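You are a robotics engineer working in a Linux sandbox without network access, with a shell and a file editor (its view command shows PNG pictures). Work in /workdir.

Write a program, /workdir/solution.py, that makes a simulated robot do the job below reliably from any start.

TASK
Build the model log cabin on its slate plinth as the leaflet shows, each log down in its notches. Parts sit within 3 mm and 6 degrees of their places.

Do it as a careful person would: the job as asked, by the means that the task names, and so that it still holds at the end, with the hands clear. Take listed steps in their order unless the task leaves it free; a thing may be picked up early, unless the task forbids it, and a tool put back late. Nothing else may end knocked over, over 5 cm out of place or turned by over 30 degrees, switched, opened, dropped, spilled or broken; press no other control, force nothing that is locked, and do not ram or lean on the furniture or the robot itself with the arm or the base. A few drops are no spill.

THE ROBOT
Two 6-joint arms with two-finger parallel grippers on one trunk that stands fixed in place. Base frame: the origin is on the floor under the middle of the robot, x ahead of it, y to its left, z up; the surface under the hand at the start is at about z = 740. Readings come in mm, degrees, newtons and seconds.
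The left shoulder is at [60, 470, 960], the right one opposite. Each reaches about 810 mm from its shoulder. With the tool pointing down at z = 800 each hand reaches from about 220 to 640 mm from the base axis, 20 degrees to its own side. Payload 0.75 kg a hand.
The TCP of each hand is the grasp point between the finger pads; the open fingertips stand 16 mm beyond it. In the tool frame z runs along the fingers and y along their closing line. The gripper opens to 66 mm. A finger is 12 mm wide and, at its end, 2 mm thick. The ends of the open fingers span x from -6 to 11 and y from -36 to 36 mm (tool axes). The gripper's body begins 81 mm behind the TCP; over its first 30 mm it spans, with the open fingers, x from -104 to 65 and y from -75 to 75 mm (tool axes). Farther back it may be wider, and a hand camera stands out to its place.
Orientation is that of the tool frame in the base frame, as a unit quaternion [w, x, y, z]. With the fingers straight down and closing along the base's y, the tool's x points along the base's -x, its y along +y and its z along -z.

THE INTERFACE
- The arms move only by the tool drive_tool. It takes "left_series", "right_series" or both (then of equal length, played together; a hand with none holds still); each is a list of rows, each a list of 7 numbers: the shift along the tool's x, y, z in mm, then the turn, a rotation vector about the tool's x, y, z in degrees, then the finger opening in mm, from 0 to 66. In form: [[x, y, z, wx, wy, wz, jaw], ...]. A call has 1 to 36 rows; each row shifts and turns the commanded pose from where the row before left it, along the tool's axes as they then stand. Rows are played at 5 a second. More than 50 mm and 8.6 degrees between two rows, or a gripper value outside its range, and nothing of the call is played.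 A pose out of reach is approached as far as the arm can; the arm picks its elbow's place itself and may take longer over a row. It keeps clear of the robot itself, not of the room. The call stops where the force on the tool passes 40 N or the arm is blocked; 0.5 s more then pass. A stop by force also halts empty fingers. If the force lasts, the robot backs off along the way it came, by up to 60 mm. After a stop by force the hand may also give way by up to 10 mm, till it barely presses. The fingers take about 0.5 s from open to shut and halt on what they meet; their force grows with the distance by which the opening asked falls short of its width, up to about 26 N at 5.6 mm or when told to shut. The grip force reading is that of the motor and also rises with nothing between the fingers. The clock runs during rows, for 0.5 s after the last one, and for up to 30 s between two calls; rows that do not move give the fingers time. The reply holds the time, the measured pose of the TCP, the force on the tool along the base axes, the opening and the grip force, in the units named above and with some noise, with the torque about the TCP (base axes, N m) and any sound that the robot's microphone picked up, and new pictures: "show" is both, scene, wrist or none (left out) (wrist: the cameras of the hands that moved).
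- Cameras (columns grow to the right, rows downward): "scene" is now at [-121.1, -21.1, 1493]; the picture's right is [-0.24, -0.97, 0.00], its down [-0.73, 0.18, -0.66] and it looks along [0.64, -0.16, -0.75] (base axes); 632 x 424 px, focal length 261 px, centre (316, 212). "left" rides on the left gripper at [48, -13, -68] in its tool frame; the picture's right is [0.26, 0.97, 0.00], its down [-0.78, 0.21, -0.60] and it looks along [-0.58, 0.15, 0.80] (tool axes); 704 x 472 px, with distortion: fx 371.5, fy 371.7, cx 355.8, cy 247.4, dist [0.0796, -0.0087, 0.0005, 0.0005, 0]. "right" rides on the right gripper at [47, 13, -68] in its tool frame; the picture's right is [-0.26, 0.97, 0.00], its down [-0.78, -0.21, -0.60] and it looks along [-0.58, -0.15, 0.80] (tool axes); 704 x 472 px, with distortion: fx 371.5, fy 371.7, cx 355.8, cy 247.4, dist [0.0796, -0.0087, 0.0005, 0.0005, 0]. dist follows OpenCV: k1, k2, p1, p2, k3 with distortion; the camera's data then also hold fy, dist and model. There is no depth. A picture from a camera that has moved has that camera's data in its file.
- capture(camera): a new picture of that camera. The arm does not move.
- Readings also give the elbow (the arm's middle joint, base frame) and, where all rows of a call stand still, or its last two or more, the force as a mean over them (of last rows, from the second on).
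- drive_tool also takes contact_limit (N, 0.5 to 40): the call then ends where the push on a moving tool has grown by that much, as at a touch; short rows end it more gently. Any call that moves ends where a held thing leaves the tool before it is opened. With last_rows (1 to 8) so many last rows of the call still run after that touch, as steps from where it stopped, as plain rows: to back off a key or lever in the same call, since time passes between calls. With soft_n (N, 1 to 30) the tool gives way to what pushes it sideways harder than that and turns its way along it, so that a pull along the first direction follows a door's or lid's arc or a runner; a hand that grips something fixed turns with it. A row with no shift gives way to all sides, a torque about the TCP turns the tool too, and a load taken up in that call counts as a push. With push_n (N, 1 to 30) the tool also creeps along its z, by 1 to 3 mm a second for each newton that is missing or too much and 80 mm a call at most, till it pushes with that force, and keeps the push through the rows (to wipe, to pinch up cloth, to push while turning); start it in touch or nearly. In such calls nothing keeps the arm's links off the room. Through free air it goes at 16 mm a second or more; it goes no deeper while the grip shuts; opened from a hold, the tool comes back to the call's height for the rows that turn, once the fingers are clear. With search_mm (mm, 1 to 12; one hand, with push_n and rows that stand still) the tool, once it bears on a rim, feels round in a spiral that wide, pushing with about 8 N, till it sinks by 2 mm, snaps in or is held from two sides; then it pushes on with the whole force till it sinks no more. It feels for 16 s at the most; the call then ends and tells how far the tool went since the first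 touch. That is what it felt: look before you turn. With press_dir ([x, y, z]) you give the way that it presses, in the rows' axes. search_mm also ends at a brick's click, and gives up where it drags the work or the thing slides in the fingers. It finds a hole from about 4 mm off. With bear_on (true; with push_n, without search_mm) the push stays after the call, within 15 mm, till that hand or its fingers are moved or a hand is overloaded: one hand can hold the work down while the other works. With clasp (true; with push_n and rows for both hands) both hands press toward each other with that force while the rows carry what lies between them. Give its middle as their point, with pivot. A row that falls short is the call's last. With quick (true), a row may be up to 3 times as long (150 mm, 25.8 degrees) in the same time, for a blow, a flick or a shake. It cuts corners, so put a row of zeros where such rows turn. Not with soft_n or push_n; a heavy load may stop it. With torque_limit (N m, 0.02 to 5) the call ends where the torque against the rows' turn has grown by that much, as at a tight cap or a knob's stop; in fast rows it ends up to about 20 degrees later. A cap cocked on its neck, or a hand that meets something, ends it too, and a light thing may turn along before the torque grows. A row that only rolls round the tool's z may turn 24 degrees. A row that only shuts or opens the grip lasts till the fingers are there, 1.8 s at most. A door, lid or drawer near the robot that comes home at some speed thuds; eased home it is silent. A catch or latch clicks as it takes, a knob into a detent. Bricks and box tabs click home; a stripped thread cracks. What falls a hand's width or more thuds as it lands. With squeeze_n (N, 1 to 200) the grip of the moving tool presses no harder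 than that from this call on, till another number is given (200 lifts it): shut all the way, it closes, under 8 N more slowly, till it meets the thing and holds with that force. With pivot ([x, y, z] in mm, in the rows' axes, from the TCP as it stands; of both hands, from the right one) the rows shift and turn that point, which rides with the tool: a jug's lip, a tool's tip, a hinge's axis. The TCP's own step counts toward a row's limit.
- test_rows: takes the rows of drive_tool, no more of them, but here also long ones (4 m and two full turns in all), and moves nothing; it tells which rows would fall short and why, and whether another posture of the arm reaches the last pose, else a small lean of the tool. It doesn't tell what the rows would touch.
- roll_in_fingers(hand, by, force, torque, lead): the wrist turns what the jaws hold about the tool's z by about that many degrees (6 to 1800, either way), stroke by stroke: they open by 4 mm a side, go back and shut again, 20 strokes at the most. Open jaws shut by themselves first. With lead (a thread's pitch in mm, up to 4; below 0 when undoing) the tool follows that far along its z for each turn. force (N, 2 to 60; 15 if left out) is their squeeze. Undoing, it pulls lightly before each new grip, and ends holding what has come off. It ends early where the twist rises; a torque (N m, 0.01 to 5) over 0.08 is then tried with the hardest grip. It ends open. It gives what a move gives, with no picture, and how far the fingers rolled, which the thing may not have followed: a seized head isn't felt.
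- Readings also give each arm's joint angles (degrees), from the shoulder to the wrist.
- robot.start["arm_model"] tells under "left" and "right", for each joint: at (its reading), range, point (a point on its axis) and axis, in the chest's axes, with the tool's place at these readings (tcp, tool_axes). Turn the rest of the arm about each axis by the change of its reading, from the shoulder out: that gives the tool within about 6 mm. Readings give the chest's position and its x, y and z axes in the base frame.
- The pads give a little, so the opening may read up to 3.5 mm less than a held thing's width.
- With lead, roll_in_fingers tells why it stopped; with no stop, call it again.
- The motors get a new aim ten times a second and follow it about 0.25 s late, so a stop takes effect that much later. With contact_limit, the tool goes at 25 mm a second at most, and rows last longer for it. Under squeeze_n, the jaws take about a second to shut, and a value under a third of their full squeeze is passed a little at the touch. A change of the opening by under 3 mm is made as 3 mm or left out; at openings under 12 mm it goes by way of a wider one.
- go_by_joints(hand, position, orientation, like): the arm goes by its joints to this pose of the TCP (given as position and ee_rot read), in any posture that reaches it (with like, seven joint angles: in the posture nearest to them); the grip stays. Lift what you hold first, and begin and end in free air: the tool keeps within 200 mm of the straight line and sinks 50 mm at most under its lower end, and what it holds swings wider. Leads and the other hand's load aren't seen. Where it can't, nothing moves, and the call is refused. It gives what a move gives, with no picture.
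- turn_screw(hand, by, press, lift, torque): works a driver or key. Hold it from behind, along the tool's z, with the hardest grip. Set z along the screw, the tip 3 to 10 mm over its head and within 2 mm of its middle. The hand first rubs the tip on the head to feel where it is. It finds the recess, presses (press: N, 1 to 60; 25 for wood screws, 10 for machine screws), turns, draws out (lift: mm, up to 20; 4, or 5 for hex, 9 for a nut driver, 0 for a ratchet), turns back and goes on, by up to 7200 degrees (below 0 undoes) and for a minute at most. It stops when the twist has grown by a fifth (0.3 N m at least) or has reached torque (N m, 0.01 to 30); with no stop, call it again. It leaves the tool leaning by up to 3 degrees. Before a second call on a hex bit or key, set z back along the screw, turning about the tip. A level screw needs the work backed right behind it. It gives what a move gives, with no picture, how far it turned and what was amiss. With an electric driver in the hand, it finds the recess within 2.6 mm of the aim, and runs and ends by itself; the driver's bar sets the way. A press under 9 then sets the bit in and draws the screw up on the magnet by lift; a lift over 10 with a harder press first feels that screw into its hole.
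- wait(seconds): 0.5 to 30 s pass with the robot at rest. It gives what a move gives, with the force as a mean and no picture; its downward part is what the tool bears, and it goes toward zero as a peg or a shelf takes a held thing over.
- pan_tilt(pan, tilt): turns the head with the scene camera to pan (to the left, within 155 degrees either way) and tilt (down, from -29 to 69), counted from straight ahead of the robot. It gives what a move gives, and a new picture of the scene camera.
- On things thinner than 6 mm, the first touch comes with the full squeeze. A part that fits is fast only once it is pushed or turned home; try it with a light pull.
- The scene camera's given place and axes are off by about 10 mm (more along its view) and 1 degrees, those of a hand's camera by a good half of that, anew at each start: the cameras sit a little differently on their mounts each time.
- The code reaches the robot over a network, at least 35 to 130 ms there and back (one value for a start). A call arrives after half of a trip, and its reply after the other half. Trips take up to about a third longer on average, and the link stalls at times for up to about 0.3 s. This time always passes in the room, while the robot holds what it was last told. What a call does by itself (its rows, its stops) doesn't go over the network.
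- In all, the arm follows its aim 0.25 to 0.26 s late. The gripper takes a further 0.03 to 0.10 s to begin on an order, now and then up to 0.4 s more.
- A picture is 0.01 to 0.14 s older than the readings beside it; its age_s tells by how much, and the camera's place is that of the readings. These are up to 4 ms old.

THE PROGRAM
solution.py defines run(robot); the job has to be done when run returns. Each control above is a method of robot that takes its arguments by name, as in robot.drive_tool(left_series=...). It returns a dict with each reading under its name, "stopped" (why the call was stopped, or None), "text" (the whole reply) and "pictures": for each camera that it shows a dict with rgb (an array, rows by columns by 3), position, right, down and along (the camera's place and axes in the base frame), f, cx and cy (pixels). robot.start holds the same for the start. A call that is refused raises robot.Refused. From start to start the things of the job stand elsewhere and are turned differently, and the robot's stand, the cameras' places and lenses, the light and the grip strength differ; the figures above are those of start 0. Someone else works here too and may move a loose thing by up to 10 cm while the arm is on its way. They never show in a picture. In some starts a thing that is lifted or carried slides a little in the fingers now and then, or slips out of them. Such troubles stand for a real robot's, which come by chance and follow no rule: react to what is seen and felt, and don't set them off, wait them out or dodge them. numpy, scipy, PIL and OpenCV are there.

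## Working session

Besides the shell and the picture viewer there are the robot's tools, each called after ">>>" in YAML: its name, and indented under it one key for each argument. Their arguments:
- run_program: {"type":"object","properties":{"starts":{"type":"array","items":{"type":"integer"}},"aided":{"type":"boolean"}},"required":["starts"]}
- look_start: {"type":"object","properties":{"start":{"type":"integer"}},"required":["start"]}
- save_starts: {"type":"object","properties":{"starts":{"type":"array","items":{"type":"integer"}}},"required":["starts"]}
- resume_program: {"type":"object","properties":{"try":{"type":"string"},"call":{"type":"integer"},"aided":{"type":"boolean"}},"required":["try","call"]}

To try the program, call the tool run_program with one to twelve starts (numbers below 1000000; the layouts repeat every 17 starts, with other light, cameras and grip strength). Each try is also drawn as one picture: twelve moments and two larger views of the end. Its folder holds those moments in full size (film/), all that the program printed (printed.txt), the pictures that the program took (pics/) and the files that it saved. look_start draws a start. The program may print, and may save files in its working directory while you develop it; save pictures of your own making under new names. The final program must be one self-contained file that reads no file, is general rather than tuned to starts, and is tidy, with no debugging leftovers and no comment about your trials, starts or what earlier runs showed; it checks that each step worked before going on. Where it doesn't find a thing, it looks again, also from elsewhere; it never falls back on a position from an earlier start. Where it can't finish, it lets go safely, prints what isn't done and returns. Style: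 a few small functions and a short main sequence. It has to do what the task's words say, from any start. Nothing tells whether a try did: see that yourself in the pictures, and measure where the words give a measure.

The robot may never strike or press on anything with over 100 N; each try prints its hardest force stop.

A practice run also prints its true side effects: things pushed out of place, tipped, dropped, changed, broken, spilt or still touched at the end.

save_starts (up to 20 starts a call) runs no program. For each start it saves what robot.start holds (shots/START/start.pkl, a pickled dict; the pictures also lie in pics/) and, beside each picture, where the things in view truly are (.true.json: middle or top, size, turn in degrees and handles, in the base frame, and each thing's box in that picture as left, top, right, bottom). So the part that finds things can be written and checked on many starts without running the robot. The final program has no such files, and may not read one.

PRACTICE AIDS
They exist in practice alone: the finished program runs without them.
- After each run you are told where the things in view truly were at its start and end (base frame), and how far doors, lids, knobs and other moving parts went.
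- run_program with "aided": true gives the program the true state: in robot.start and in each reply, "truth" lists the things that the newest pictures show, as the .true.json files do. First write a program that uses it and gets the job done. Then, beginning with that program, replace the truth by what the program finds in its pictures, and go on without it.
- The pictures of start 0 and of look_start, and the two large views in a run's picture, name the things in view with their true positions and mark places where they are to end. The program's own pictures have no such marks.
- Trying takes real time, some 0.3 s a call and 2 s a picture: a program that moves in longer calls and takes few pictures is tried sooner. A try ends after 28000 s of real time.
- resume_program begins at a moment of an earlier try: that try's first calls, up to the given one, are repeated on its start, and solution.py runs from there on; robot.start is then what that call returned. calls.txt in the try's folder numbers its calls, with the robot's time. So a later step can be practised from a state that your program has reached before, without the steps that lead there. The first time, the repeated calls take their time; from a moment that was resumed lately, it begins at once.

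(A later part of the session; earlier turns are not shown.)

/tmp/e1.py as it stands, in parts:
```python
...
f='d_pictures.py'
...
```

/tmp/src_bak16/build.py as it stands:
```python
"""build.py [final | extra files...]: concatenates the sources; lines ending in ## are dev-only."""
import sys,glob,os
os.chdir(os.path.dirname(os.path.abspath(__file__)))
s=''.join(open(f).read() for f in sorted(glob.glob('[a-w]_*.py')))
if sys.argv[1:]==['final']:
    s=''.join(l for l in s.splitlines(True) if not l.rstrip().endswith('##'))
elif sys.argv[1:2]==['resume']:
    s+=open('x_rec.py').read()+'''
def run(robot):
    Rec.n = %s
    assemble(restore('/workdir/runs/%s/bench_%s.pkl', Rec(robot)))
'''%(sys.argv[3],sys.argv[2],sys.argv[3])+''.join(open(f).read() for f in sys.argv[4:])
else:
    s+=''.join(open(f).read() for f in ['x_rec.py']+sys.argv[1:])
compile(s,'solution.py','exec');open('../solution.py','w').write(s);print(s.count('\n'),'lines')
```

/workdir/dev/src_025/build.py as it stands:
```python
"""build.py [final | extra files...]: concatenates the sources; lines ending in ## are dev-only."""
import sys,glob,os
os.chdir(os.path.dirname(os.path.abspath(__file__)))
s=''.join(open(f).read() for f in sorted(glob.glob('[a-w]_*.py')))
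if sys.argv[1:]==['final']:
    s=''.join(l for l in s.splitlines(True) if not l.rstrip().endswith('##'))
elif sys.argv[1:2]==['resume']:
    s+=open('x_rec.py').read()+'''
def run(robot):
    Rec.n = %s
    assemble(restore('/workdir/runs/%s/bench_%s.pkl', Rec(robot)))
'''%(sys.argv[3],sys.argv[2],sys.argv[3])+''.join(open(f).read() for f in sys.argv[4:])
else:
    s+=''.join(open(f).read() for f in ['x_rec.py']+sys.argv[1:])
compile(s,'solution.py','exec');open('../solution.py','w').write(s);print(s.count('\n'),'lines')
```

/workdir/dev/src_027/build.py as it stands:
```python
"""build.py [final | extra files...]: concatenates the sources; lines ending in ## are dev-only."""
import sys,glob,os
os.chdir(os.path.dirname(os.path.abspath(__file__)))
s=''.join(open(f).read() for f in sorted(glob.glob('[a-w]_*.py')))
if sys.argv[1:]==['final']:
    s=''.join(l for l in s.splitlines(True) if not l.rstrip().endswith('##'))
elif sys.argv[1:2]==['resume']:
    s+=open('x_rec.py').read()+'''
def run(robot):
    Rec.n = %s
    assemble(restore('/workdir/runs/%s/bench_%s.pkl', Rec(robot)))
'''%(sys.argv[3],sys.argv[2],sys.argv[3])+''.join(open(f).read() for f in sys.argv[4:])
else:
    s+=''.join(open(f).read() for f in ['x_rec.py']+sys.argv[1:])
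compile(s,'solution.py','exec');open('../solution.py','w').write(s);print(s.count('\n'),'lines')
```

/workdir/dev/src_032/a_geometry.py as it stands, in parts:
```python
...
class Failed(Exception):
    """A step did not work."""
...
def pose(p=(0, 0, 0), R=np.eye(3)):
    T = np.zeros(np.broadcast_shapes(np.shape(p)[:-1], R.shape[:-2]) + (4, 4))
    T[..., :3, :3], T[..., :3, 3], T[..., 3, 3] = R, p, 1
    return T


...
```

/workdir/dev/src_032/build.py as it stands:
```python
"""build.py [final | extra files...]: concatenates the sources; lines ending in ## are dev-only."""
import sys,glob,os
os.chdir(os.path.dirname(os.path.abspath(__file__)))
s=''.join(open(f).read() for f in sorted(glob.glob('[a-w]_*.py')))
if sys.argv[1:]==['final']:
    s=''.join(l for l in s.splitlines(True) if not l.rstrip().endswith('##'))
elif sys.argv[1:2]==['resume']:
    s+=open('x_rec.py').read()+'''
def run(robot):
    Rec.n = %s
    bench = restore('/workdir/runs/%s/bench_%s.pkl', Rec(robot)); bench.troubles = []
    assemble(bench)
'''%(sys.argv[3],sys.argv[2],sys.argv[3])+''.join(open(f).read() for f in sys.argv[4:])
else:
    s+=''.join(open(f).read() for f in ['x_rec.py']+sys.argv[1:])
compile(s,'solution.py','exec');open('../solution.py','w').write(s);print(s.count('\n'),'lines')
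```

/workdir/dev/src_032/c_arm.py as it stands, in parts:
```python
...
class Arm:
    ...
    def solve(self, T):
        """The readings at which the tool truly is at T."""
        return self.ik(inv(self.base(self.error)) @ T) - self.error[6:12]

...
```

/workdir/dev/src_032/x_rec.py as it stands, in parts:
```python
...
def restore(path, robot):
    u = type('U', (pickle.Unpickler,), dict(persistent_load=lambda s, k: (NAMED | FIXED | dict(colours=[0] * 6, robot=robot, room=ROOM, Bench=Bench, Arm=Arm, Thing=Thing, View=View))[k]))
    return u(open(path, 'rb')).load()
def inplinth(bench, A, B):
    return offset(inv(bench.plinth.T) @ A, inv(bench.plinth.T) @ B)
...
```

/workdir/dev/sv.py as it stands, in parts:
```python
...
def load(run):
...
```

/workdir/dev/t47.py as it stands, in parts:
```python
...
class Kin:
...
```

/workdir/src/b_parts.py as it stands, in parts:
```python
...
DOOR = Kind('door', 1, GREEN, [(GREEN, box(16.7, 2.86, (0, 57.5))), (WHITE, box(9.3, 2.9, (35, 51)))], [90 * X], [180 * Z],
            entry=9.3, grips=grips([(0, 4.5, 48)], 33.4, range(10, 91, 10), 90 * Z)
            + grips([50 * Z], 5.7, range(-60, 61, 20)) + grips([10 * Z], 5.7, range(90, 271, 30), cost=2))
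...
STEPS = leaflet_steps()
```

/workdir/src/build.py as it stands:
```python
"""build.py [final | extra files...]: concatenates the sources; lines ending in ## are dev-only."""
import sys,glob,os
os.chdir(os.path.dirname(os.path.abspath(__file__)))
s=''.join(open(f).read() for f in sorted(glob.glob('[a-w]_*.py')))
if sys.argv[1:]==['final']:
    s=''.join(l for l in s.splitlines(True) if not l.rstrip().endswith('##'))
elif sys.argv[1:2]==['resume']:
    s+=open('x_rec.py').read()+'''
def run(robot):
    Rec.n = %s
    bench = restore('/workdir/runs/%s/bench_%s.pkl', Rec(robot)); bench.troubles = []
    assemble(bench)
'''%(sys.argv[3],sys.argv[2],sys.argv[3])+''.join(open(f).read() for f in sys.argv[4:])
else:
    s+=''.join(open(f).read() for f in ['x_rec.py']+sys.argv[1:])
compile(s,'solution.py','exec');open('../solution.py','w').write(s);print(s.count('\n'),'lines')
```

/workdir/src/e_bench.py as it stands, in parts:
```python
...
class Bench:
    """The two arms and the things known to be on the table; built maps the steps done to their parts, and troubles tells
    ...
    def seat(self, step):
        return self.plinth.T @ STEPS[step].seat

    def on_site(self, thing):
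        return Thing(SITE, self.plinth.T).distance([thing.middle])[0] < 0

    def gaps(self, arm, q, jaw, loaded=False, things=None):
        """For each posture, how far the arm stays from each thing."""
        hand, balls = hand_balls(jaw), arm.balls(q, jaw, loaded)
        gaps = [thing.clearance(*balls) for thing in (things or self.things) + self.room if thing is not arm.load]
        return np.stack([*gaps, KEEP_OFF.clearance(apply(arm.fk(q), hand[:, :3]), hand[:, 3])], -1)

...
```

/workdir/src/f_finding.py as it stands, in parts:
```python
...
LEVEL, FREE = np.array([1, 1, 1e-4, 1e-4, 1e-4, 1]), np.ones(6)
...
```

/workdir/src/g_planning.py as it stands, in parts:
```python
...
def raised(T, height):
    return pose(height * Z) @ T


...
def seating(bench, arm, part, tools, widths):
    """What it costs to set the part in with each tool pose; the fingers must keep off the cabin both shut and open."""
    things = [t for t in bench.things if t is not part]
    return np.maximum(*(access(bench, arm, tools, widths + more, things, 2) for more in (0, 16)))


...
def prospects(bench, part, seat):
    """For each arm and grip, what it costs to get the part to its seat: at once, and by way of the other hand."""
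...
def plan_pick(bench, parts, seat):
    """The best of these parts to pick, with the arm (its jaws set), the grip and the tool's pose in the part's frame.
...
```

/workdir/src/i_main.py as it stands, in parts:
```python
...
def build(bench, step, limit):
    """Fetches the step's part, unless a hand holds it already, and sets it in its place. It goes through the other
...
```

```bash
cd /workdir/dev && export OMP_NUM_THREADS=1 OPENBLAS_NUM_THREADS=1 && cat > t63.py <<'E'
"""plan_pick on all checkpoints: grips chosen and seat clearance"""
import sys,re;sys.path.insert(0,'/workdir/dev')
from t47 import *
L=[];S.P=lambda *a:L.append(a)
for run in sys.argv[1:]:
    out=[]
    for c in sorted(int(f.split('_')[-1][:-4]) for f in glob.glob(f'/workdir/runs/{run}/bench_*.pkl')):
        b=restore(f'/workdir/runs/{run}/bench_{c}.pkl',None);Kin(b);b.troubles=[]
        if any(a.load for a in b.arms) or c>1700: continue
        step=min(set(range(19))-set(b.built));kind=STEPS[step].kind;seat=b.seat(step)
        part,arm,grip,tool=plan_pick(b,[t for t in b.loose if t.kind is kind],seat)
        d,o=prospects(b,part,seat);pas=d[arm][grip]>o[arm][grip];s=''
        if not pas:
            T=seat@kind.tools[:,grip];T=T[seating(b,arm,part,T,kind.widths[grip]).argmin()]
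            s=' cl%.1f'%min(b.gaps(arm,arm.solve(T),kind.widths[grip]+m,things=[t for t in b.things if t is not part]).min() for m in (0,16))
        out.append('%d:%s g%d c%s%s'%(step,arm.name[0],grip,L[-1][4].split()[1],s or ' PASS'))
    print(run,' | '.join(out),flush=True)
E
(python t63.py 032_start23 032_start136 032_start143 > /tmp/a.txt & python t63.py 032_start145 032_start32 032_start156 >/tmp/b.txt; wait); cat /tmp/a.txt /tmp/b.txt
```

```text
032_start23 0:r g5 c2.0 cl3.3 | 1:r g4 c2.0 cl3.3 | 2:l g9 c5.3 cl7.1 | 3:l g4 c12.8 PASS | 4:r g5 c1.1 cl6.1 | 5:r g5 c1.2 cl6.3 | 6:l g9 c5.6 cl6.3 | 7:l g44 c12.1 PASS | 7:l g44 c12.1 PASS | 8:r g4 c1.1 cl6.3 | 9:r g4 c1.1 cl6.4 | 10:l g8 c6.0 cl6.2 | 11:l g44 c12.1 PASS | 12:r g3 c10.7 cl2.4 | 13:r g5 c0.9 cl12.7 | 14:r g4 c1.0 cl13.1 | 15:l g47 c13.7 PASS
032_start136 0:r g5 c2.1 cl3.3 | 1:r g4 c2.1 cl3.3 | 2:r g0 c3.2 cl7.1 | 3:r g9 c4.8 cl3.3 | 4:r g4 c1.1 cl6.5 | 5:r g5 c1.1 cl6.3 | 6:r g80 c7.6 cl5.7 | 7:l g44 c11.9 PASS | 8:r g4 c1.2 cl6.3 | 9:r g4 c1.7 cl6.6 | 10:l g84 c12.1 PASS | 11:l g84 c12.5 PASS | 12:r g0 c2.1 cl4.1 | 13:r g5 c0.9 cl12.9 | 14:r g1 c1.8 cl10.7 | 15:l g88 c15.0 PASS | 16:r g4 c1.0 cl14.5 | 17:r g10 c1.1 cl22.5 | 18:r g19 c1.8 cl5.2
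032_start143 0:r g5 c2.0 cl3.3 | 1:r g5 c2.0 cl3.3 | 2:r g49 c10.5 cl5.2 | 3:r g80 c12.4 cl5.8 | 4:r g5 c1.1 cl6.3 | 5:r g5 c1.1 cl6.5 | 6:l g44 c12.1 PASS | 7:l g44 c12.1 PASS | 8:r g5 c1.2 cl6.5 | 9:r g7 c2.6 cl6.5 | 10:l g44 c12.1 PASS | 11:l g84 c12.1 PASS | 12:r g0 c1.9 cl4.2 | 13:r g4 c0.9 cl13.0 | 14:r g3 c1.1 cl12.0 | 15:l g45 c12.4 PASS | 16:r g4 c0.9 cl14.5 | 17:r g12 c0.9 cl23.6 | 18:r g19 c2.1 cl4.5
032_start145 0:r g5 c2.1 cl3.3 | 1:r g5 c2.1 cl3.3 | 2:r g2 c3.0 cl6.7 | 3:r g9 c6.0 cl3.3 | 4:r g5 c1.1 cl6.1 | 5:r g4 c1.1 cl5.9 | 6:r g49 c7.3 cl5.6 | 7:r g82 c7.7 cl4.0 | 8:r g5 c1.2 cl6.5 | 9:r g2 c6.3 cl6.3 | 10:l g85 c12.1 PASS | 11:l g85 c12.1 PASS | 12:r g0 c2.1 cl4.2 | 13:r g5 c0.9 cl13.1 | 14:r g1 c1.8 cl10.6 | 15:l g45 c12.1 PASS | 16:r g4 c1.1 cl14.6 | 17:r g12 c0.9 cl24.2 | 18:r g5 c1.7 cl15.2
032_start32 0:r g5 c2.1 cl3.3 | 1:r g4 c2.1 cl3.3 | 2:r g0 c3.5 cl7.1 | 3:r g9 c6.7 cl3.3 | 4:r g4 c1.1 cl6.3 | 5:r g4 c1.1 cl6.2 | 6:r g80 c8.0 cl6.4 | 7:r g49 c8.5 cl6.4 | 8:r g4 c1.2 cl6.4 | 9:r g5 c1.5 cl5.9 | 10:l g44 c12.1 PASS | 11:l g45 c12.1 PASS | 12:r g0 c1.8 cl4.2 | 13:r g5 c0.9 cl13.2 | 14:r g1 c1.7 cl10.8 | 15:l g47 c12.9 PASS | 16:r g4 c0.9 cl14.5 | 17:r g15 c1.1 cl22.2 | 18:r g19 c2.0 cl5.1 | 18:r g0 c0.9 cl15.9
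032_start156 0:r g4 c2.0 cl3.3 | 1:r g4 c2.1 cl3.3 | 2:r g5 c1.5 cl6.8 | 3:r g2 c3.3 cl2.8 | 4:r g4 c1.1 cl6.3 | 5:r g4 c1.1 cl6.6 | 6:r g5 c1.1 cl6.2 | 7:r g4 c2.2 cl6.2 | 7:r g7 c2.2 cl6.3 | 8:r g5 c1.4 cl6.4 | 9:r g7 c3.7 cl6.4 | 10:r g0 c3.5 cl7.0 | 11:r g4 c10.4 cl6.6 | 12:r g0 c1.5 cl4.4 | 13:r g8 c1.7 cl10.6 | 14:r g4 c2.4 cl13.3 | 15:l g69 c14.6 PASS | 16:r g4 c1.0 cl14.5 | 17:r g24 c4.4 cl12.2 | 18:r g3 c1.1 cl15.1
```

```bash
cd /workdir
cd src && python build.py && cd ../dev && export OMP_NUM_THREADS=1 OPENBLAS_NUM_THREADS=1 && python - <<'E'
import sys,re;sys.path.insert(0,'/workdir/dev')
from t47 import *
# smoke test of build/place with stubbed vision
S.P=lambda *a:a[0][:4]!='    ' and print(*a)
run='032_start23';b=restore(f'/workdir/runs/{run}/bench_1383.pkl',None);Kin(b);b.troubles=[12]
class V: pass
def snap(s,arm): v=V();v.arm=arm;v.T=arm.pose@arm.eye;return v
Bench.snap=snap
n=[0]
def ta(bench,step,twin,sv,tries):
    n[0]+=1
    if n[0]==4: raise Failed('x')
    return np.array([raised(bench.seat(step),-9*(n[0]==2))]*2)@twin
S.take_aim=ta;S.inspect=lambda *a:True
for k in range(2):
    try: build(b,12,2.9)
    except Failed as e: print('failed',e,inplinth(b,b.arms[0].load.T,b.seat(12)))
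print(b.built.keys(),[b.on_site(t) for t in b.loose])
E
```

```text
1668 lines
STEP 12 door call 0 time 0 cpu 0 03:15:00
  seating 67.4 direct 459.8 onward 19.2
pass cost 25.1 grip 34 [ 46.32  51.94  66.29  55.5   39.87 -20.37] [ -35.03   45.33  107.08 -130.5    51.21   12.62] [408.73  36.53 873.08]Traceback (most recent call last):
  File "<stdin>", line 16, in <module>
  File "/workdir/solution.py", line 1524, in build
    arm, distrust = hand_over(bench, arm, np.minimum(direct[taker], onward[taker])), 0
                    ~~~~~~~~~^^^^^^^^^^^^^^^^^^^^^^^^^^^^^^^^^^^^^^^^^^^^^^^^^^^^^^
  File "/workdir/solution.py", line 1383, in hand_over
    refit_load(giver, [own, facing], bench.things, 20, [facing])
    ~~~~~~~~~~^^^^^^^^^^^^^^^^^^^^^^^^^^^^^^^^^^^^^^^^^^^^^^^^^^
  File "/workdir/solution.py", line 1340, in refit_load
    part, tool, fits = arm.load, views[0].tool, []
                                 ^^^^^^^^^^^^^
AttributeError: 'V' object has no attribute 'tool'
```

```bash
cd /workdir/dev && export OMP_NUM_THREADS=1 OPENBLAS_NUM_THREADS=1 && cat > t64.py <<'E'
import sys,re;sys.path.insert(0,'/workdir/dev')
from t47 import *
# smoke test of build/place with stubbed vision
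S.P=lambda *a:a[0][:4]!='    ' and print(*a)
run='032_start23';b=restore(f'/workdir/runs/{run}/bench_1383.pkl',None);Kin(b);b.troubles=[12]
a=b.arms[0];a.grip=3;a.hold=inv(DOOR.tools[0,3])
class V: pass
def snap(s,arm): v=V();v.arm=arm;v.T=arm.pose@arm.eye;return v
Bench.snap=snap
n=[0]
def ta(bench,step,twin,sv,tries):
    n[0]+=1
    if n[0]==4: raise Failed('x')
    return np.array([raised(bench.seat(step),-9*(n[0]==2))]*2)@twin
S.take_aim=ta;S.inspect=lambda *a:True
for k in range(2):
    try: build(b,12,2.9)
    except Failed as e: print('failed',e,inplinth(b,b.arms[0].load.T,b.seat(12)))
print(b.built.keys(),[b.on_site(t) for t in b.loose])
E
python t64.py
```

```text
STEP 12 door call 0 time 0 cpu 0 03:15:07
  seating 7.6 direct 7.6 onward 19.2
  watch [-35.6   48.84  55.52 -38.56  55.99 128.61] [  -5.71 -253.02 -146.17]
  SUNK 1.1 caught 0 [ 0.09  0.07  0.   -0.05 -0.36  0.  ]
  SUNK 0.9 caught 0 [ 0.1   0.07  0.   -0.08 -0.3   0.02]
failed x [  0.24  -9.    36.88  -0.09  -0.17 179.99]
STEP 12 door call 0 time 0 cpu 1 03:15:08
  seating 7.6 direct 7.6 onward 19.2
  watch [-35.56  48.71  55.17 -38.37  56.4  128.28] [  -3.41 -253.48 -141.94]
  SUNK 0.9 caught 0 [ 0.1   0.07  0.   -0.06 -0.01  0.02]
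  STRAIGHTENED [-0.08  0.09  0.91  0.01 -0.06 -0.02]
dict_keys([0, 1, 2, 3, 4, 5, 6, 7, 8, 9, 10, 11, 12]) [np.False_, np.False_, np.False_, np.False_, np.False_, np.False_]
```

>>> run_program:
  starts: [40,57,38,48,45,47,35,36,39]
  aided: true

```text
start 40: the program ran to its end; ended at 2744 s after 1846 calls; force stops 0; side effects: none; picture: runs/033_start40/film.png
truly, at the start (base frame, mm): cabin plinth middle [404.0, -131.0, 757.0], turned 86.0 degrees; short log middle [274.0, -352.0, 759.0], turned -88.0 degrees; long log middle [271.0, 278.0, 759.0], turned -94.0 degrees; short log middle [326.0, -350.0, 759.0], turned -88.0 degrees; long log middle [312.0, 330.0, 759.0], turned 83.0 degrees; short log middle [378.0, -348.0, 759.0], turned -88.0 degrees; long log middle [375.0, 270.0, 759.0], turned -94.0 degrees; short log middle [430.0, -346.0, 759.0], turned -88.0 degrees; long log middle [426.0, 266.0, 759.0], turned -94.0 degrees; short log middle [482.0, -345.0, 759.0], turned -88.0 degrees; long log middle [478.0, 262.0, 759.0], turned -94.0 degrees; short log middle [534.0, -343.0, 759.0], turned -88.0 degrees; long log middle [576.0, 310.0, 757.0], turned -63.0 degrees; gable middle [280.0, -506.0, 772.0], turned -88.0 degrees; gable middle [332.0, -504.0, 772.0], turned -88.0 degrees; long log middle [391.0, 146.0, 759.0], turned -4.0 degrees
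truly, at the end (base frame, mm): cabin plinth middle [404.0, -131.0, 757.0], turned 86.0 degrees; short log middle [388.0, -187.0, 806.0], turned 176.0 degrees; short log middle [396.0, -72.0, 767.0], turned 176.0 degrees; long log middle [353.0, -127.0, 816.0], turned 86.0 degrees; short log middle [388.0, -188.0, 787.0], turned 176.0 degrees; short log middle [396.0, -72.0, 787.0], turned 176.0 degrees; long log middle [351.0, -127.0, 797.0], turned -94.0 degrees; short log middle [388.0, -188.0, 767.0], turned 176.0 degrees; long log middle [351.0, -127.0, 777.0], turned -94.0 degrees; long log middle [393.0, -130.0, 851.0], turned 86.0 degrees; gable middle [389.0, -188.0, 839.0], turned -4.0 degrees; cabin roof middle [392.0, -130.0, 857.0], turned 86.0 degrees; toy chimney middle [396.0, -78.0, 899.0], turned 86.0 degrees; toy flagpole middle [469.0, -232.0, 823.0], turned 18.0 degrees; short log board middle [407.0, -424.0, 744.0], turned -88.0 degrees; long log board middle [396.0, 208.0, 754.0], turned -94.0 degrees
Trouble: the short log is not where it was
Trouble: the plinth is not where it was
Trouble: the plinth is not where it was
Trouble: the plinth is not where it was
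Trouble: a part has come out of place
Not in place: door

start 57: the program ran to its end; ended at 2437 s after 1759 calls; force stops 0; side effects: none; picture: runs/033_start57/film.png
truly, at the start (base frame, mm): cabin plinth middle [404.0, -131.0, 757.0], turned 86.0 degrees; short log middle [274.0, -352.0, 759.0], turned -88.0 degrees; long log middle [271.0, 278.0, 759.0], turned -94.0 degrees; short log middle [326.0, -350.0, 759.0], turned -88.0 degrees; long log middle [312.0, 330.0, 759.0], turned 83.0 degrees; short log middle [378.0, -348.0, 759.0], turned -88.0 degrees; long log middle [375.0, 270.0, 759.0], turned -94.0 degrees; short log middle [430.0, -347.0, 759.0], turned -88.0 degrees; long log middle [426.0, 266.0, 759.0], turned -94.0 degrees; short log middle [482.0, -345.0, 759.0], turned -88.0 degrees; long log middle [478.0, 262.0, 759.0], turned -94.0 degrees; short log middle [534.0, -343.0, 759.0], turned -88.0 degrees; long log middle [576.0, 310.0, 757.0], turned -63.0 degrees; gable middle [280.0, -506.0, 772.0], turned -88.0 degrees; gable middle [332.0, -504.0, 772.0], turned -88.0 degrees; long log middle [391.0, 146.0, 759.0], turned -4.0 degrees
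truly, at the end (base frame, mm): cabin plinth middle [404.0, -131.0, 757.0], turned 86.0 degrees; short log middle [388.0, -189.0, 806.0], turned 176.0 degrees; long log middle [432.0, -134.0, 816.0], turned 86.0 degrees; long log middle [353.0, -128.0, 816.0], turned 86.0 degrees; long log middle [432.0, -133.0, 797.0], turned -94.0 degrees; short log middle [389.0, -188.0, 767.0], turned 176.0 degrees; long log middle [352.0, -127.0, 797.0], turned -94.0 degrees; short log middle [388.0, -188.0, 787.0], turned 176.0 degrees; long log middle [352.0, -128.0, 777.0], turned -94.0 degrees; long log middle [392.0, -130.0, 851.0], turned 86.0 degrees; gable middle [388.0, -189.0, 839.0], turned -4.0 degrees; long log middle [432.0, -133.0, 777.0], turned -94.0 degrees; cabin roof middle [392.0, -130.0, 857.0], turned 86.0 degrees; toy chimney middle [396.0, -78.0, 899.0], turned 86.0 degrees; toy flagpole middle [469.0, -233.0, 823.0], turned -40.0 degrees; long log board middle [396.0, 208.0, 754.0], turned -94.0 degrees
Trouble: the plinth is not where it was
Trouble: the plinth is not where it was
Trouble: the plinth is not where it was
The cabin is built.

start 38: the program ran to its end; ended at 2219 s after 1608 calls; force stops 0; side effects: none; picture: runs/033_start38/film.png
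truly, at the start (base frame, mm): cabin plinth middle [431.0, -220.0, 757.0], turned -89.0 degrees; short log middle [280.0, -438.0, 759.0], turned -90.0 degrees; long log middle [270.0, 191.0, 759.0], turned -92.0 degrees; short log middle [332.0, -438.0, 759.0], turned -90.0 degrees; long log middle [322.0, 189.0, 759.0], turned -92.0 degrees; short log middle [384.0, -438.0, 759.0], turned -90.0 degrees; long log middle [374.0, 187.0, 759.0], turned -92.0 degrees; short log middle [436.0, -438.0, 759.0], turned -90.0 degrees; long log middle [426.0, 185.0, 759.0], turned -92.0 degrees; short log middle [488.0, -438.0, 759.0], turned -90.0 degrees; long log middle [478.0, 183.0, 759.0], turned -92.0 degrees; short log middle [540.0, -438.0, 759.0], turned -90.0 degrees; long log middle [565.0, 228.0, 758.0], turned -71.0 degrees; gable middle [280.0, -592.0, 772.0], turned -90.0 degrees; gable middle [332.0, -592.0, 772.0], turned -90.0 degrees; long log middle [395.0, 64.0, 759.0], turned -2.0 degrees
truly, at the end (base frame, mm): cabin plinth middle [431.0, -220.0, 757.0], turned -89.0 degrees; short log middle [442.0, -161.0, 806.0], turned -179.0 degrees; long log middle [483.0, -218.0, 777.0], turned -89.0 degrees; short log middle [445.0, -277.0, 806.0], turned -179.0 degrees; long log middle [483.0, -218.0, 797.0], turned -89.0 degrees; short log middle [444.0, -278.0, 767.0], turned -179.0 degrees; long log middle [403.0, -220.0, 797.0], turned 91.0 degrees; short log middle [443.0, -162.0, 767.0], turned -179.0 degrees; long log middle [483.0, -218.0, 816.0], turned 91.0 degrees; short log middle [442.0, -162.0, 787.0], turned -179.0 degrees; long log middle [403.0, -220.0, 816.0], turned 91.0 degrees; short log middle [444.0, -278.0, 787.0], turned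 -178.0 degrees; long log middle [443.0, -220.0, 851.0], turned 91.0 degrees; gable middle [442.0, -161.0, 839.0], turned 1.0 degrees; long log middle [403.0, -221.0, 777.0], turned 91.0 degrees; toy door middle [384.0, -221.0, 786.0], turned -89.0 degrees
Trouble: the short log is not where it was
The cabin is built.

start 48: the program ran to its end; ended at 2437 s after 1651 calls; force stops 0; side effects: none; picture: runs/033_start48/film.png
truly, at the start (base frame, mm): cabin plinth middle [427.0, -117.0, 757.0], turned -88.0 degrees; short log middle [271.0, -355.0, 759.0], turned -86.0 degrees; long log middle [274.0, 250.0, 759.0], turned -87.0 degrees; short log middle [322.0, -352.0, 759.0], turned -86.0 degrees; long log middle [326.0, 253.0, 759.0], turned -87.0 degrees; short log middle [374.0, -348.0, 759.0], turned -86.0 degrees; long log middle [378.0, 256.0, 759.0], turned -87.0 degrees; short log middle [426.0, -344.0, 759.0], turned -86.0 degrees; long log middle [430.0, 259.0, 759.0], turned -87.0 degrees; short log middle [478.0, -341.0, 759.0], turned -86.0 degrees; long log middle [482.0, 262.0, 759.0], turned -87.0 degrees; short log middle [530.0, -337.0, 759.0], turned -86.0 degrees; long log middle [575.0, 265.0, 757.0], turned -57.0 degrees; gable middle [281.0, -509.0, 772.0], turned -86.0 degrees; gable middle [333.0, -505.0, 772.0], turned -86.0 degrees; long log middle [492.0, 134.0, 759.0], turned 1.0 degrees
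truly, at the end (base frame, mm): cabin plinth middle [427.0, -117.0, 757.0], turned -88.0 degrees; short log middle [437.0, -59.0, 806.0], turned -178.0 degrees; short log middle [441.0, -174.0, 806.0], turned -178.0 degrees; short log middle [441.0, -175.0, 767.0], turned -178.0 degrees; short log middle [441.0, -175.0, 787.0], turned -178.0 degrees; long log middle [399.0, -118.0, 816.0], turned -88.0 degrees; short log middle [437.0, -59.0, 787.0], turned -178.0 degrees; long log middle [399.0, -118.0, 797.0], turned -88.0 degrees; short log middle [437.0, -59.0, 767.0], turned -178.0 degrees; long log middle [399.0, -119.0, 777.0], turned -88.0 degrees; toy door middle [381.0, -119.0, 786.0], turned -88.0 degrees; cabin roof middle [439.0, -118.0, 857.0], turned -88.0 degrees; toy chimney middle [441.0, -170.0, 899.0], turned 91.0 degrees; toy flagpole middle [352.0, -23.0, 823.0], turned -135.0 degrees; short log board middle [406.0, -423.0, 744.0], turned -86.0 degrees; long log board middle [408.0, 199.0, 754.0], turned -87.0 degrees
Trouble: the fingers missed the short log
The cabin is built.

start 45: the program ran to its end; ended at 2203 s after 1564 calls; force stops 0; side effects: none; picture: runs/033_start45/film.png
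truly, at the start (base frame, mm): cabin plinth middle [409.0, -223.0, 757.0], turned -169.0 degrees; short log middle [280.0, -438.0, 759.0], turned -90.0 degrees; long log middle [262.0, 171.0, 759.0], turned -90.0 degrees; short log middle [332.0, -438.0, 759.0], turned -90.0 degrees; long log middle [314.0, 171.0, 759.0], turned -90.0 degrees; short log middle [384.0, -438.0, 759.0], turned -90.0 degrees; long log middle [366.0, 170.0, 759.0], turned -90.0 degrees; short log middle [436.0, -438.0, 759.0], turned -90.0 degrees; long log middle [418.0, 170.0, 759.0], turned -90.0 degrees; short log middle [488.0, -438.0, 759.0], turned -90.0 degrees; long log middle [470.0, 170.0, 759.0], turned -90.0 degrees; short log middle [540.0, -438.0, 759.0], turned -90.0 degrees; long log middle [580.0, 166.0, 750.0], turned 82.0 degrees; gable middle [280.0, -592.0, 772.0], turned -90.0 degrees; gable middle [332.0, -592.0, 772.0], turned -90.0 degrees; long log middle [391.0, 48.0, 759.0], turned 0.0 degrees
truly, at the end (base frame, mm): cabin plinth middle [409.0, -223.0, 757.0], turned -169.0 degrees; short log middle [468.0, -225.0, 806.0], turned -80.0 degrees; long log middle [419.0, -274.0, 797.0], turned 11.0 degrees; short log middle [355.0, -246.0, 806.0], turned -79.0 degrees; long log middle [404.0, -196.0, 777.0], turned -169.0 degrees; short log middle [354.0, -245.0, 767.0], turned -79.0 degrees; long log middle [404.0, -196.0, 797.0], turned -169.0 degrees; short log middle [468.0, -224.0, 767.0], turned -79.0 degrees; long log middle [419.0, -275.0, 816.0], turned -170.0 degrees; short log middle [354.0, -246.0, 787.0], turned -79.0 degrees; long log middle [404.0, -196.0, 816.0], turned -170.0 degrees; short log middle [468.0, -223.0, 787.0], turned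 -79.0 degrees; gable middle [354.0, -246.0, 839.0], turned 101.0 degrees; gable middle [468.0, -225.0, 839.0], turned -79.0 degrees; long log middle [419.0, -274.0, 777.0], turned -169.0 degrees; toy door middle [401.0, -178.0, 786.0], turned -169.0 degrees
Trouble: the long log is not where it was
The cabin is built.

start 47: the program ran to its end; ended at 2362 s after 1644 calls; force stops 0; side effects: none; picture: runs/033_start47/film.png
truly, at the start (base frame, mm): cabin plinth middle [398.0, -229.0, 757.0], turned -91.0 degrees; short log middle [230.0, -438.0, 759.0], turned -90.0 degrees; long log middle [210.0, 176.0, 759.0], turned -91.0 degrees; short log middle [282.0, -438.0, 759.0], turned -90.0 degrees; long log middle [263.0, 218.0, 759.0], turned 100.0 degrees; short log middle [334.0, -438.0, 759.0], turned -90.0 degrees; long log middle [314.0, 174.0, 759.0], turned -91.0 degrees; short log middle [386.0, -438.0, 759.0], turned -90.0 degrees; long log middle [366.0, 173.0, 759.0], turned -91.0 degrees; short log middle [438.0, -438.0, 759.0], turned -90.0 degrees; long log middle [418.0, 172.0, 759.0], turned -91.0 degrees; short log middle [490.0, -438.0, 759.0], turned -90.0 degrees; long log middle [470.0, 171.0, 759.0], turned -91.0 degrees; gable middle [230.0, -592.0, 772.0], turned -90.0 degrees; gable middle [282.0, -592.0, 772.0], turned -90.0 degrees; long log middle [381.0, 50.0, 759.0], turned 172.0 degrees
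truly, at the end (base frame, mm): cabin plinth middle [398.0, -229.0, 757.0], turned -91.0 degrees; short log middle [412.0, -172.0, 806.0], turned 179.0 degrees; short log middle [409.0, -287.0, 806.0], turned 178.0 degrees; long log middle [370.0, -228.0, 816.0], turned -91.0 degrees; short log middle [412.0, -171.0, 787.0], turned 179.0 degrees; long log middle [451.0, -229.0, 777.0], turned -92.0 degrees; short log middle [409.0, -287.0, 767.0], turned 179.0 degrees; long log middle [450.0, -230.0, 797.0], turned -91.0 degrees; short log middle [409.0, -287.0, 787.0], turned 179.0 degrees; long log middle [370.0, -228.0, 797.0], turned 89.0 degrees; short log middle [412.0, -171.0, 767.0], turned 179.0 degrees; long log middle [451.0, -230.0, 816.0], turned 89.0 degrees; gable middle [413.0, -171.0, 839.0], turned -1.0 degrees; gable middle [410.0, -288.0, 839.0], turned -1.0 degrees; long log middle [371.0, -229.0, 777.0], turned -91.0 degrees; toy door middle [352.0, -228.0, 786.0], turned -91.0 degrees
Trouble: the long log is not where it was
The cabin is built.

start 35: the program ran to its end; ended at 2244 s after 1572 calls; force stops 0; side effects: none; picture: runs/033_start35/film.png
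truly, at the start (base frame, mm): cabin plinth middle [416.0, -189.0, 757.0], turned -5.0 degrees; short log middle [270.0, -458.0, 759.0], turned -88.0 degrees; long log middle [261.0, 145.0, 759.0], turned -85.0 degrees; short log middle [322.0, -457.0, 759.0], turned -88.0 degrees; long log middle [313.0, 149.0, 759.0], turned -85.0 degrees; short log middle [374.0, -455.0, 759.0], turned -88.0 degrees; long log middle [365.0, 154.0, 759.0], turned -85.0 degrees; short log middle [426.0, -453.0, 759.0], turned -88.0 degrees; long log middle [417.0, 159.0, 759.0], turned -85.0 degrees; short log middle [478.0, -451.0, 759.0], turned -88.0 degrees; long log middle [468.0, 164.0, 759.0], turned -85.0 degrees; short log middle [530.0, -449.0, 759.0], turned -88.0 degrees; long log middle [520.0, 168.0, 759.0], turned -85.0 degrees; gable middle [275.0, -612.0, 772.0], turned -88.0 degrees; gable middle [327.0, -610.0, 772.0], turned -88.0 degrees; long log middle [402.0, 35.0, 759.0], turned 5.0 degrees
truly, at the end (base frame, mm): cabin plinth middle [416.0, -189.0, 757.0], turned -5.0 degrees; short log middle [359.0, -172.0, 806.0], turned 86.0 degrees; long log middle [420.0, -137.0, 777.0], turned 175.0 degrees; long log middle [420.0, -137.0, 797.0], turned 175.0 degrees; short log middle [359.0, -172.0, 787.0], turned 85.0 degrees; long log middle [413.0, -217.0, 797.0], turned 175.0 degrees; long log middle [420.0, -137.0, 816.0], turned 175.0 degrees; short log middle [359.0, -172.0, 767.0], turned 85.0 degrees; long log middle [413.0, -217.0, 816.0], turned -5.0 degrees; long log middle [417.0, -177.0, 851.0], turned -5.0 degrees; gable middle [358.0, -172.0, 839.0], turned -95.0 degrees; long log middle [413.0, -216.0, 777.0], turned -5.0 degrees; toy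 door middle [412.0, -235.0, 786.0], turned -5.0 degrees; cabin roof middle [417.0, -177.0, 857.0], turned -5.0 degrees; toy chimney middle [468.0, -182.0, 899.0], turned -5.0 degrees; toy flagpole middle [313.0, -253.0, 823.0], turned -45.0 degrees
Trouble: the long log is not where it was
The cabin is built.

start 36: the program ran to its end; ended at 2011 s after 1458 calls; force stops 0; side effects: none; picture: runs/033_start36/film.png
truly, at the start (base frame, mm): cabin plinth middle [450.0, -311.0, 757.0], turned 174.0 degrees; short log middle [327.0, -549.0, 759.0], turned -93.0 degrees; long log middle [321.0, 83.0, 759.0], turned -97.0 degrees; short log middle [379.0, -551.0, 759.0], turned -93.0 degrees; long log middle [373.0, 77.0, 759.0], turned -97.0 degrees; short log middle [431.0, -554.0, 759.0], turned -93.0 degrees; long log middle [424.0, 71.0, 759.0], turned -97.0 degrees; short log middle [483.0, -556.0, 759.0], turned -93.0 degrees; long log middle [476.0, 65.0, 759.0], turned -97.0 degrees; short log middle [535.0, -559.0, 759.0], turned -93.0 degrees; long log middle [527.0, 59.0, 759.0], turned -97.0 degrees; short log middle [587.0, -562.0, 759.0], turned -93.0 degrees; long log middle [579.0, 53.0, 759.0], turned -97.0 degrees; gable middle [320.0, -702.0, 772.0], turned -93.0 degrees; gable middle [372.0, -705.0, 772.0], turned -93.0 degrees; long log middle [436.0, -53.0, 759.0], turned -7.0 degrees
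truly, at the end (base frame, mm): cabin plinth middle [450.0, -312.0, 757.0], turned 174.0 degrees; short log middle [506.0, -328.0, 806.0], turned 84.0 degrees; long log middle [453.0, -284.0, 777.0], turned 174.0 degrees; short log middle [392.0, -317.0, 767.0], turned 84.0 degrees; long log middle [445.0, -363.0, 797.0], turned 174.0 degrees; short log middle [507.0, -329.0, 767.0], turned 85.0 degrees; long log middle [453.0, -283.0, 797.0], turned 174.0 degrees; short log middle [392.0, -318.0, 787.0], turned 84.0 degrees; long log middle [445.0, -363.0, 816.0], turned 174.0 degrees; short log middle [507.0, -329.0, 787.0], turned 84.0 degrees; long log middle [453.0, -283.0, 816.0], turned 175.0 degrees; short log middle [391.0, -317.0, 806.0], turned 85.0 degrees; gable middle [390.0, -317.0, 839.0], turned 84.0 degrees; gable middle [507.0, -329.0, 839.0], turned -96.0 degrees; long log middle [446.0, -364.0, 777.0], turned -6.0 degrees; toy door middle [455.0, -266.0, 786.0], turned -6.0 degrees
The cabin is built.

start 39: the program ran to its end; ended at 2828 s after 1967 calls; force stops 0; side effects: none; picture: runs/033_start39/film.png
truly, at the start (base frame, mm): cabin plinth middle [395.0, -306.0, 757.0], turned 96.0 degrees; short log middle [225.0, -564.0, 759.0], turned -88.0 degrees; long log middle [223.0, 66.0, 759.0], turned -89.0 degrees; short log middle [277.0, -562.0, 759.0], turned -88.0 degrees; long log middle [275.0, 67.0, 759.0], turned -89.0 degrees; short log middle [329.0, -560.0, 759.0], turned -88.0 degrees; long log middle [327.0, 68.0, 759.0], turned -89.0 degrees; short log middle [381.0, -558.0, 759.0], turned -88.0 degrees; long log middle [379.0, 69.0, 759.0], turned -89.0 degrees; short log middle [433.0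, -556.0, 759.0], turned -88.0 degrees; long log middle [431.0, 70.0, 759.0], turned -89.0 degrees; short log middle [485.0, -554.0, 759.0], turned -88.0 degrees; long log middle [483.0, 71.0, 759.0], turned -89.0 degrees; gable middle [231.0, -718.0, 772.0], turned -88.0 degrees; gable middle [283.0, -716.0, 772.0], turned -88.0 degrees; long log middle [320.0, -72.0, 759.0], turned 1.0 degrees
truly, at the end (base frame, mm): cabin plinth middle [395.0, -306.0, 757.0], turned 96.0 degrees; short log middle [378.0, -249.0, 806.0], turned 6.0 degrees; long log middle [343.0, -311.0, 777.0], turned -85.0 degrees; short log middle [377.0, -249.0, 767.0], turned 6.0 degrees; long log middle [344.0, -311.0, 797.0], turned -85.0 degrees; long log middle [424.0, -303.0, 797.0], turned -85.0 degrees; long log middle [423.0, -303.0, 816.0], turned -84.0 degrees; short log middle [378.0, -249.0, 787.0], turned 5.0 degrees; long log middle [383.0, -306.0, 851.0], turned -84.0 degrees; gable middle [377.0, -248.0, 839.0], turned 6.0 degrees; long log middle [343.0, -310.0, 816.0], turned 96.0 degrees; cabin roof middle [382.0, -306.0, 857.0], turned 96.0 degrees; toy chimney middle [377.0, -255.0, 899.0], turned -174.0 degrees; toy flagpole middle [477.0, -395.0, 823.0], turned -143.0 degrees; log cabin leaflet middle [670.0, -273.0, 873.0], turned -96.0 degrees; long log board middle [354.0, 9.0, 754.0], turned -89.0 degrees
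Trouble: the short log is not where it was
Trouble: a long log is out of place
The cabin is built.
```

```bash
cd /workdir/dev && python score.py 033 | cut -c1-260; cd ../runs; for s in 40 57; do grep -v "^    " 033_start$s/out.txt | grep -B3 -A3 "TROUBLE the plinth\|TROUBLE a part" | cut -c1-200; echo; done; tail -22 033_start40/out.txt | cut -c1-200
```

```text
033_start35 L1 END [] call 1572 | retries [] | straightened 19 | passes 3
   MINE 0.4 0.5 0.7 0.5 1.3 0.9 1.2 0.7 1.0 0.5 0.5 0.5 0.5 0.8 0.5 0.5 0.7 0.6 0.3
   TRUE 0.9 0.6 0.7 1.0 0.9 0.6 0.7 0.7 1.1 0.8 0.9 0.9 - 1.3 1.7 0.7 - - - | yaw<=1 tilt<=0
   6:long log is not where it was call 489
033_start36 L2 END [] call 1458 | retries [] | straightened 19 | passes 1
   MINE 0.3 0.4 0.4 0.9 0.5 0.6 0.6 1.5 0.9 0.7 0.2 0.6 0.4 1.2 0.4 1.1 0.3 0.4 0.4
   TRUE 1.6 1.5 1.5 0.5 1.0 1.5 1.3 1.4 1.3 2.4 1.4 1.5 - 1.9 1.7 1.4 - - - | yaw<=1 tilt<=0
033_start38 L4 END [] call 1608 | retries [] | straightened 19 | passes 4
   MINE 0.3 0.3 0.5 0.4 1.2 0.9 0.9 0.6 1.0 0.8 0.9 0.4 1.1 0.5 0.7 0.3 0.2 0.4 0.4
   TRUE 0.5 0.8 1.2 0.6 0.5 0.5 1.2 0.6 1.2 1.1 1.3 0.8 - 1.3 1.3 0.7 - - - | yaw<=1 tilt<=0
   4:short log is not where it was call 350
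033_start39 L5 END [] call 1967 | retries [] | straightened 23 | passes 1
   MINE 0.4 1.1 0.5 0.9 0.9 0.3 1.5 0.9 1.2 0.3 0.5 1.8 0.7 1.0 0.5 1.1 1.0 1.0 0.2
   TRUE 0.8 1.0 0.6 0.5 1.5 0.9 1.3 1.4 1.6 1.2 1.6 0.7 - 1.9 1.6 1.4 - - - | yaw<=1 tilt<=0
   4:short log is not where it was call 345 ; 15:a long log is out of place call 1223
033_start40 L6 END ['door'] call 1846 | retries [] | straightened 19 | passes 4
   MINE 0.7 0.4 1.1 0.8 0.3 0.7 1.6 0.8 0.5 0.7 0.8 0.5 1.3 0.3 0.2 0.5 0.3 0.6 0.5
   TRUE 0.5 0.5 0.8 0.9 0.5 0.5 0.8 0.9 0.7 1.2 1.5 1.4 - 1.1 1.7 1.4 - - - | yaw<=0 tilt<=0
   1:short log is not where it was call 162 ; 18:plinth is not where it was call 1574 ; 18:plinth is not where it was call 1595 ; 18:plinth is not where it was call 1614 ; 18:a part has come out of place call 1840
033_start45 L11 END [] call 1564 | retries [] | straightened 19 | passes 3
   MINE 0.6 1.0 0.5 0.4 0.9 0.6 0.9 0.3 0.3 0.8 0.7 0.1 0.8 0.5 0.6 0.6 1.0 0.8 1.9
   TRUE 1.3 0.4 0.6 0.6 0.6 1.1 0.6 0.6 0.9 1.2 0.8 0.8 - 1.1 1.4 1.2 - - - | yaw<=1 tilt<=0
   7:long log is not where it was call 541
033_start47 L13 END [] call 1644 | retries [] | straightened 19 | passes 4
   MINE 0.9 0.4 1.2 1.0 0.5 0.7 0.9 0.5 0.6 0.4 0.7 0.5 1.3 0.3 0.8 0.8 0.9 0.6 0.6
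   TRUE 0.5 0.8 1.1 1.0 0.5 0.8 0.6 0.6 0.7 1.2 0.9 0.8 - 1.5 2.0 1.2 - - - | yaw<=1 tilt<=0
   2:long log is not where it was call 223
033_start48 L14 END [] call 1651 | retries [] | straightened 19 | passes 4
   MINE 0.2 0.6 0.3 1.3 0.6 0.5 1.1 0.4 0.7 0.5 0.4 0.5 0.3 0.5 0.4 0.8 0.9 1.2 0.6
   TRUE 0.7 0.6 1.0 1.1 0.7 0.6 1.5 0.4 0.9 0.8 1.2 0.7 - 1.1 1.3 1.1 - - - | yaw<=1 tilt<=0
   9:fingers missed short log call 781
033_start57 L6 END [] call 1759 | retries [] | straightened 19 | passes 4
   MINE 0.6 1.0 0.3 0.8 0.8 0.9 0.8 0.5 0.4 0.5 0.5 0.6 1.8 0.5 0.7 0.6 0.7 0.2 0.4
   TRUE 0.5 1.4 0.8 0.4 0.5 0.5 0.6 0.4 1.0 1.2 1.6 1.3 - 1.3 1.4 0.7 - - - | yaw<=0 tilt<=0
   18:plinth is not where it was call 1490 ; 18:plinth is not where it was call 1509 ; 18:plinth is not where it was call 1529
  seating 1.0 direct 1.0 onward 16.0
  route right 1 leeway 7.8 need 6.8 short -1.0
  watch [-77.34  52.99  47.98  34.84  54.64 -63.27] [-77.14 277.38 -33.24]
TROUBLE the plinth is not where it was call 1574 
STEP 18 flagpole call 1591 time 2275.3 cpu 246 03:57:30
  seating 1.0 direct 1.0 onward 16.0
  route right 7 leeway 7.8 need 6.8 short -1.0
  watch [-77.39  52.98  47.86  35.23  54.66 -63.69] [-78.19 278.76 -33.08]
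TROUBLE the plinth is not where it was call 1595 
STEP 18 flagpole call 1610 time 2307.6 cpu 247 03:58:08
  seating 1.0 direct 1.0 onward 16.0
  route right 11 leeway 7.8 need 6.8 short -1.0
  watch [-77.34  52.96  47.55  34.88  54.87 -63.1 ] [-80.22 280.5  -33.03]
TROUBLE the plinth is not where it was call 1614 
plinth 0.80 [ 0.06  0.   -0.02  0.01  0.03  0.02]
INSPECT 17 chimney 0.80 0.83 [ 0.65  0.02  0.02  0.04  0.02 -0.05] off 0.7 rise 0.0 call 1669
  ALL 0.3 0.3 0.9 1.2 0.2 0.3 1.1 0.9 1.0 0.7 1.2 0.9 0.6 0.6 0.7 0.6 0.5 0.7 tilt [-0. -0.] z 740.0
--
  ALL 0.5 0.5 0.8 0.9 0.1 0.3 0.9 0.9 0.9 0.5 1.4 1.0 0.8 0.7 0.6 0.7 0.6 0.6 0.7 tilt [-0.01  0.05] z 739.9
INSPECT 12 door 0.20 0.79 [-0.58  0.08 -0.59 -0.31 -1.21 -0.34] off 1.3 rise -0.2 call 1840
  ALL 0.6 0.5 0.8 0.9 0.1 0.4 0.8 0.8 0.8 0.5 1.3 1.0 0.7 0.6 0.7 0.4 0.5 0.8 tilt [-0.04  0.08] z 740.0
TROUBLE a part has come out of place call 1840 
END ['door'] call 1846

  seating 1.0 direct 1.0 onward 16.0
  route right 1 leeway 7.7 need 6.7 short -1.0
  watch [-76.91  53.97  45.42  34.25  55.79 -62.21] [-79.34 277.5  -37.22]
TROUBLE the plinth is not where it was call 1490 
STEP 18 flagpole call 1505 time 1986.5 cpu 172 03:52:45
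  seating 1.0 direct 1.0 onward 16.0
  route right 8 leeway 7.7 need 6.7 short -1.0
  watch [-77.16  53.33  46.31  34.48  55.32 -62.61] [-76.75 279.69 -35.51]
TROUBLE the plinth is not where it was call 1509 
STEP 18 flagpole call 1525 time 2018.3 cpu 173 03:53:20
  seating 1.0 direct 1.0 onward 16.0
  route right 7 leeway 7.7 need 6.7 short -1.0
  watch [-77.3   53.08  46.64  34.28  55.42 -62.69] [-78.27 279.65 -35.34]
TROUBLE the plinth is not where it was call 1529 
plinth 0.78 [ 0.32 -0.06 -0.1  -0.05 -0.01  0.09]
INSPECT 17 chimney 0.81 0.82 [-0.16  0.13  0.23 -0.06 -0.01  0.27] off 0.3 rise 0.2 call 1581
  ALL 1.1 0.9 0.5 0.3 0.8 0.3 0.5 0.4 0.7 0.6 0.9 1.0 0.3 0.6 1.3 0.7 0.6 0.3 tilt [0.01 0.01] z 740.0

    creep 0.0 -> -0.9 owed 0.0 [-0.19 -0.65  0.   -0.19 -0.76 -0.02]
  STRAIGHTENED [ 0.82  0.79 -0.07  0.77 -0.14  0.03]
    slack [-0. -0. -1.] [ 0.2  -0.96 -0.4   0.19  0.34 -0.16] [ 470.59 -238.24  835.16]
    slack [-0. -0. -1.] [ 0.21 -0.91 -0.65  0.14  0.57 -0.19] [ 470.9  -238.14  834.96]
    slack [-0. -0. -1.] [ 0.21 -0.91 -0.79  0.14  0.57 -0.19] [ 470.9  -238.14  834.96]
    slack [-0. -0. -1.] [ 0.18 -0.97 -0.81  0.21  0.19 -0.22] [ 470.09 -238.33  835.26]
    creep 3.5 -> 8.3 owed 1.8 [-0.49 -0.78 -0.01 -0.06  0.25 -0.06]
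    creep 3.0 -> 6.4 owed 0.0 [ 0.16 -1.22 -0.48 -0.19  0.09 -0.33]
    creep 3.0 -> 4.4 owed 0.0 [ 0.51 -0.85 -0.53 -0.23 -0.04 -0.31]
    creep 3.0 -> -0.2 owed 0.0 [ 0.43 -0.96 -0.53  0.15 -0.02 -0.33]
    creep 31.2 -> 18.7 owed 0.0 [-1.1  -1.74 -0.02  0.    0.42 -0.49]
    creep 18.7 -> -0.6 owed 0.0 [-0.41 -1.62 -0.32  0.44  0.22 -0.05]
INSPECT 18 flagpole 0.73 0.79 [ 0.51  0.17  0.12  0.04 -0.11  0.28] off 0.4 rise 0.1 call 1819
  ALL 0.6 0.5 0.8 0.9 0.1 0.5 0.8 1.0 0.8 0.4 1.3 0.9 0.7 0.6 0.5 0.6 0.5 0.5 0.4 tilt [0.   0.05] z 739.9
INSPECT 18 flagpole 0.73 0.79 [ 0.6   0.18  0.18 -0.04 -0.14  0.56] off 0.5 rise 0.2 call 1826
  ALL 0.6 0.6 0.8 0.9 0.1 0.4 0.7 0.9 0.8 0.4 1.3 1.0 0.8 0.6 0.5 0.6 0.5 0.3 0.5 tilt [-0.01  0.05] z 739.9
INSPECT 17 chimney 0.80 0.83 [ 0.49 -0.07  0.24  0.04  0.02 -0.12] off 0.6 rise 0.3 call 1834
  ALL 0.5 0.5 0.8 0.9 0.1 0.3 0.9 0.9 0.9 0.5 1.4 1.0 0.8 0.7 0.6 0.7 0.6 0.6 0.7 tilt [-0.01  0.05] z 739.9
INSPECT 12 door 0.20 0.79 [-0.58  0.08 -0.59 -0.31 -1.21 -0.34] off 1.3 rise -0.2 call 1840
  ALL 0.6 0.5 0.8 0.9 0.1 0.4 0.8 0.8 0.8 0.5 1.3 1.0 0.7 0.6 0.7 0.4 0.5 0.8 tilt [-0.04  0.08] z 740.0
TROUBLE a part has come out of place call 1840 
END ['door'] call 1846
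```

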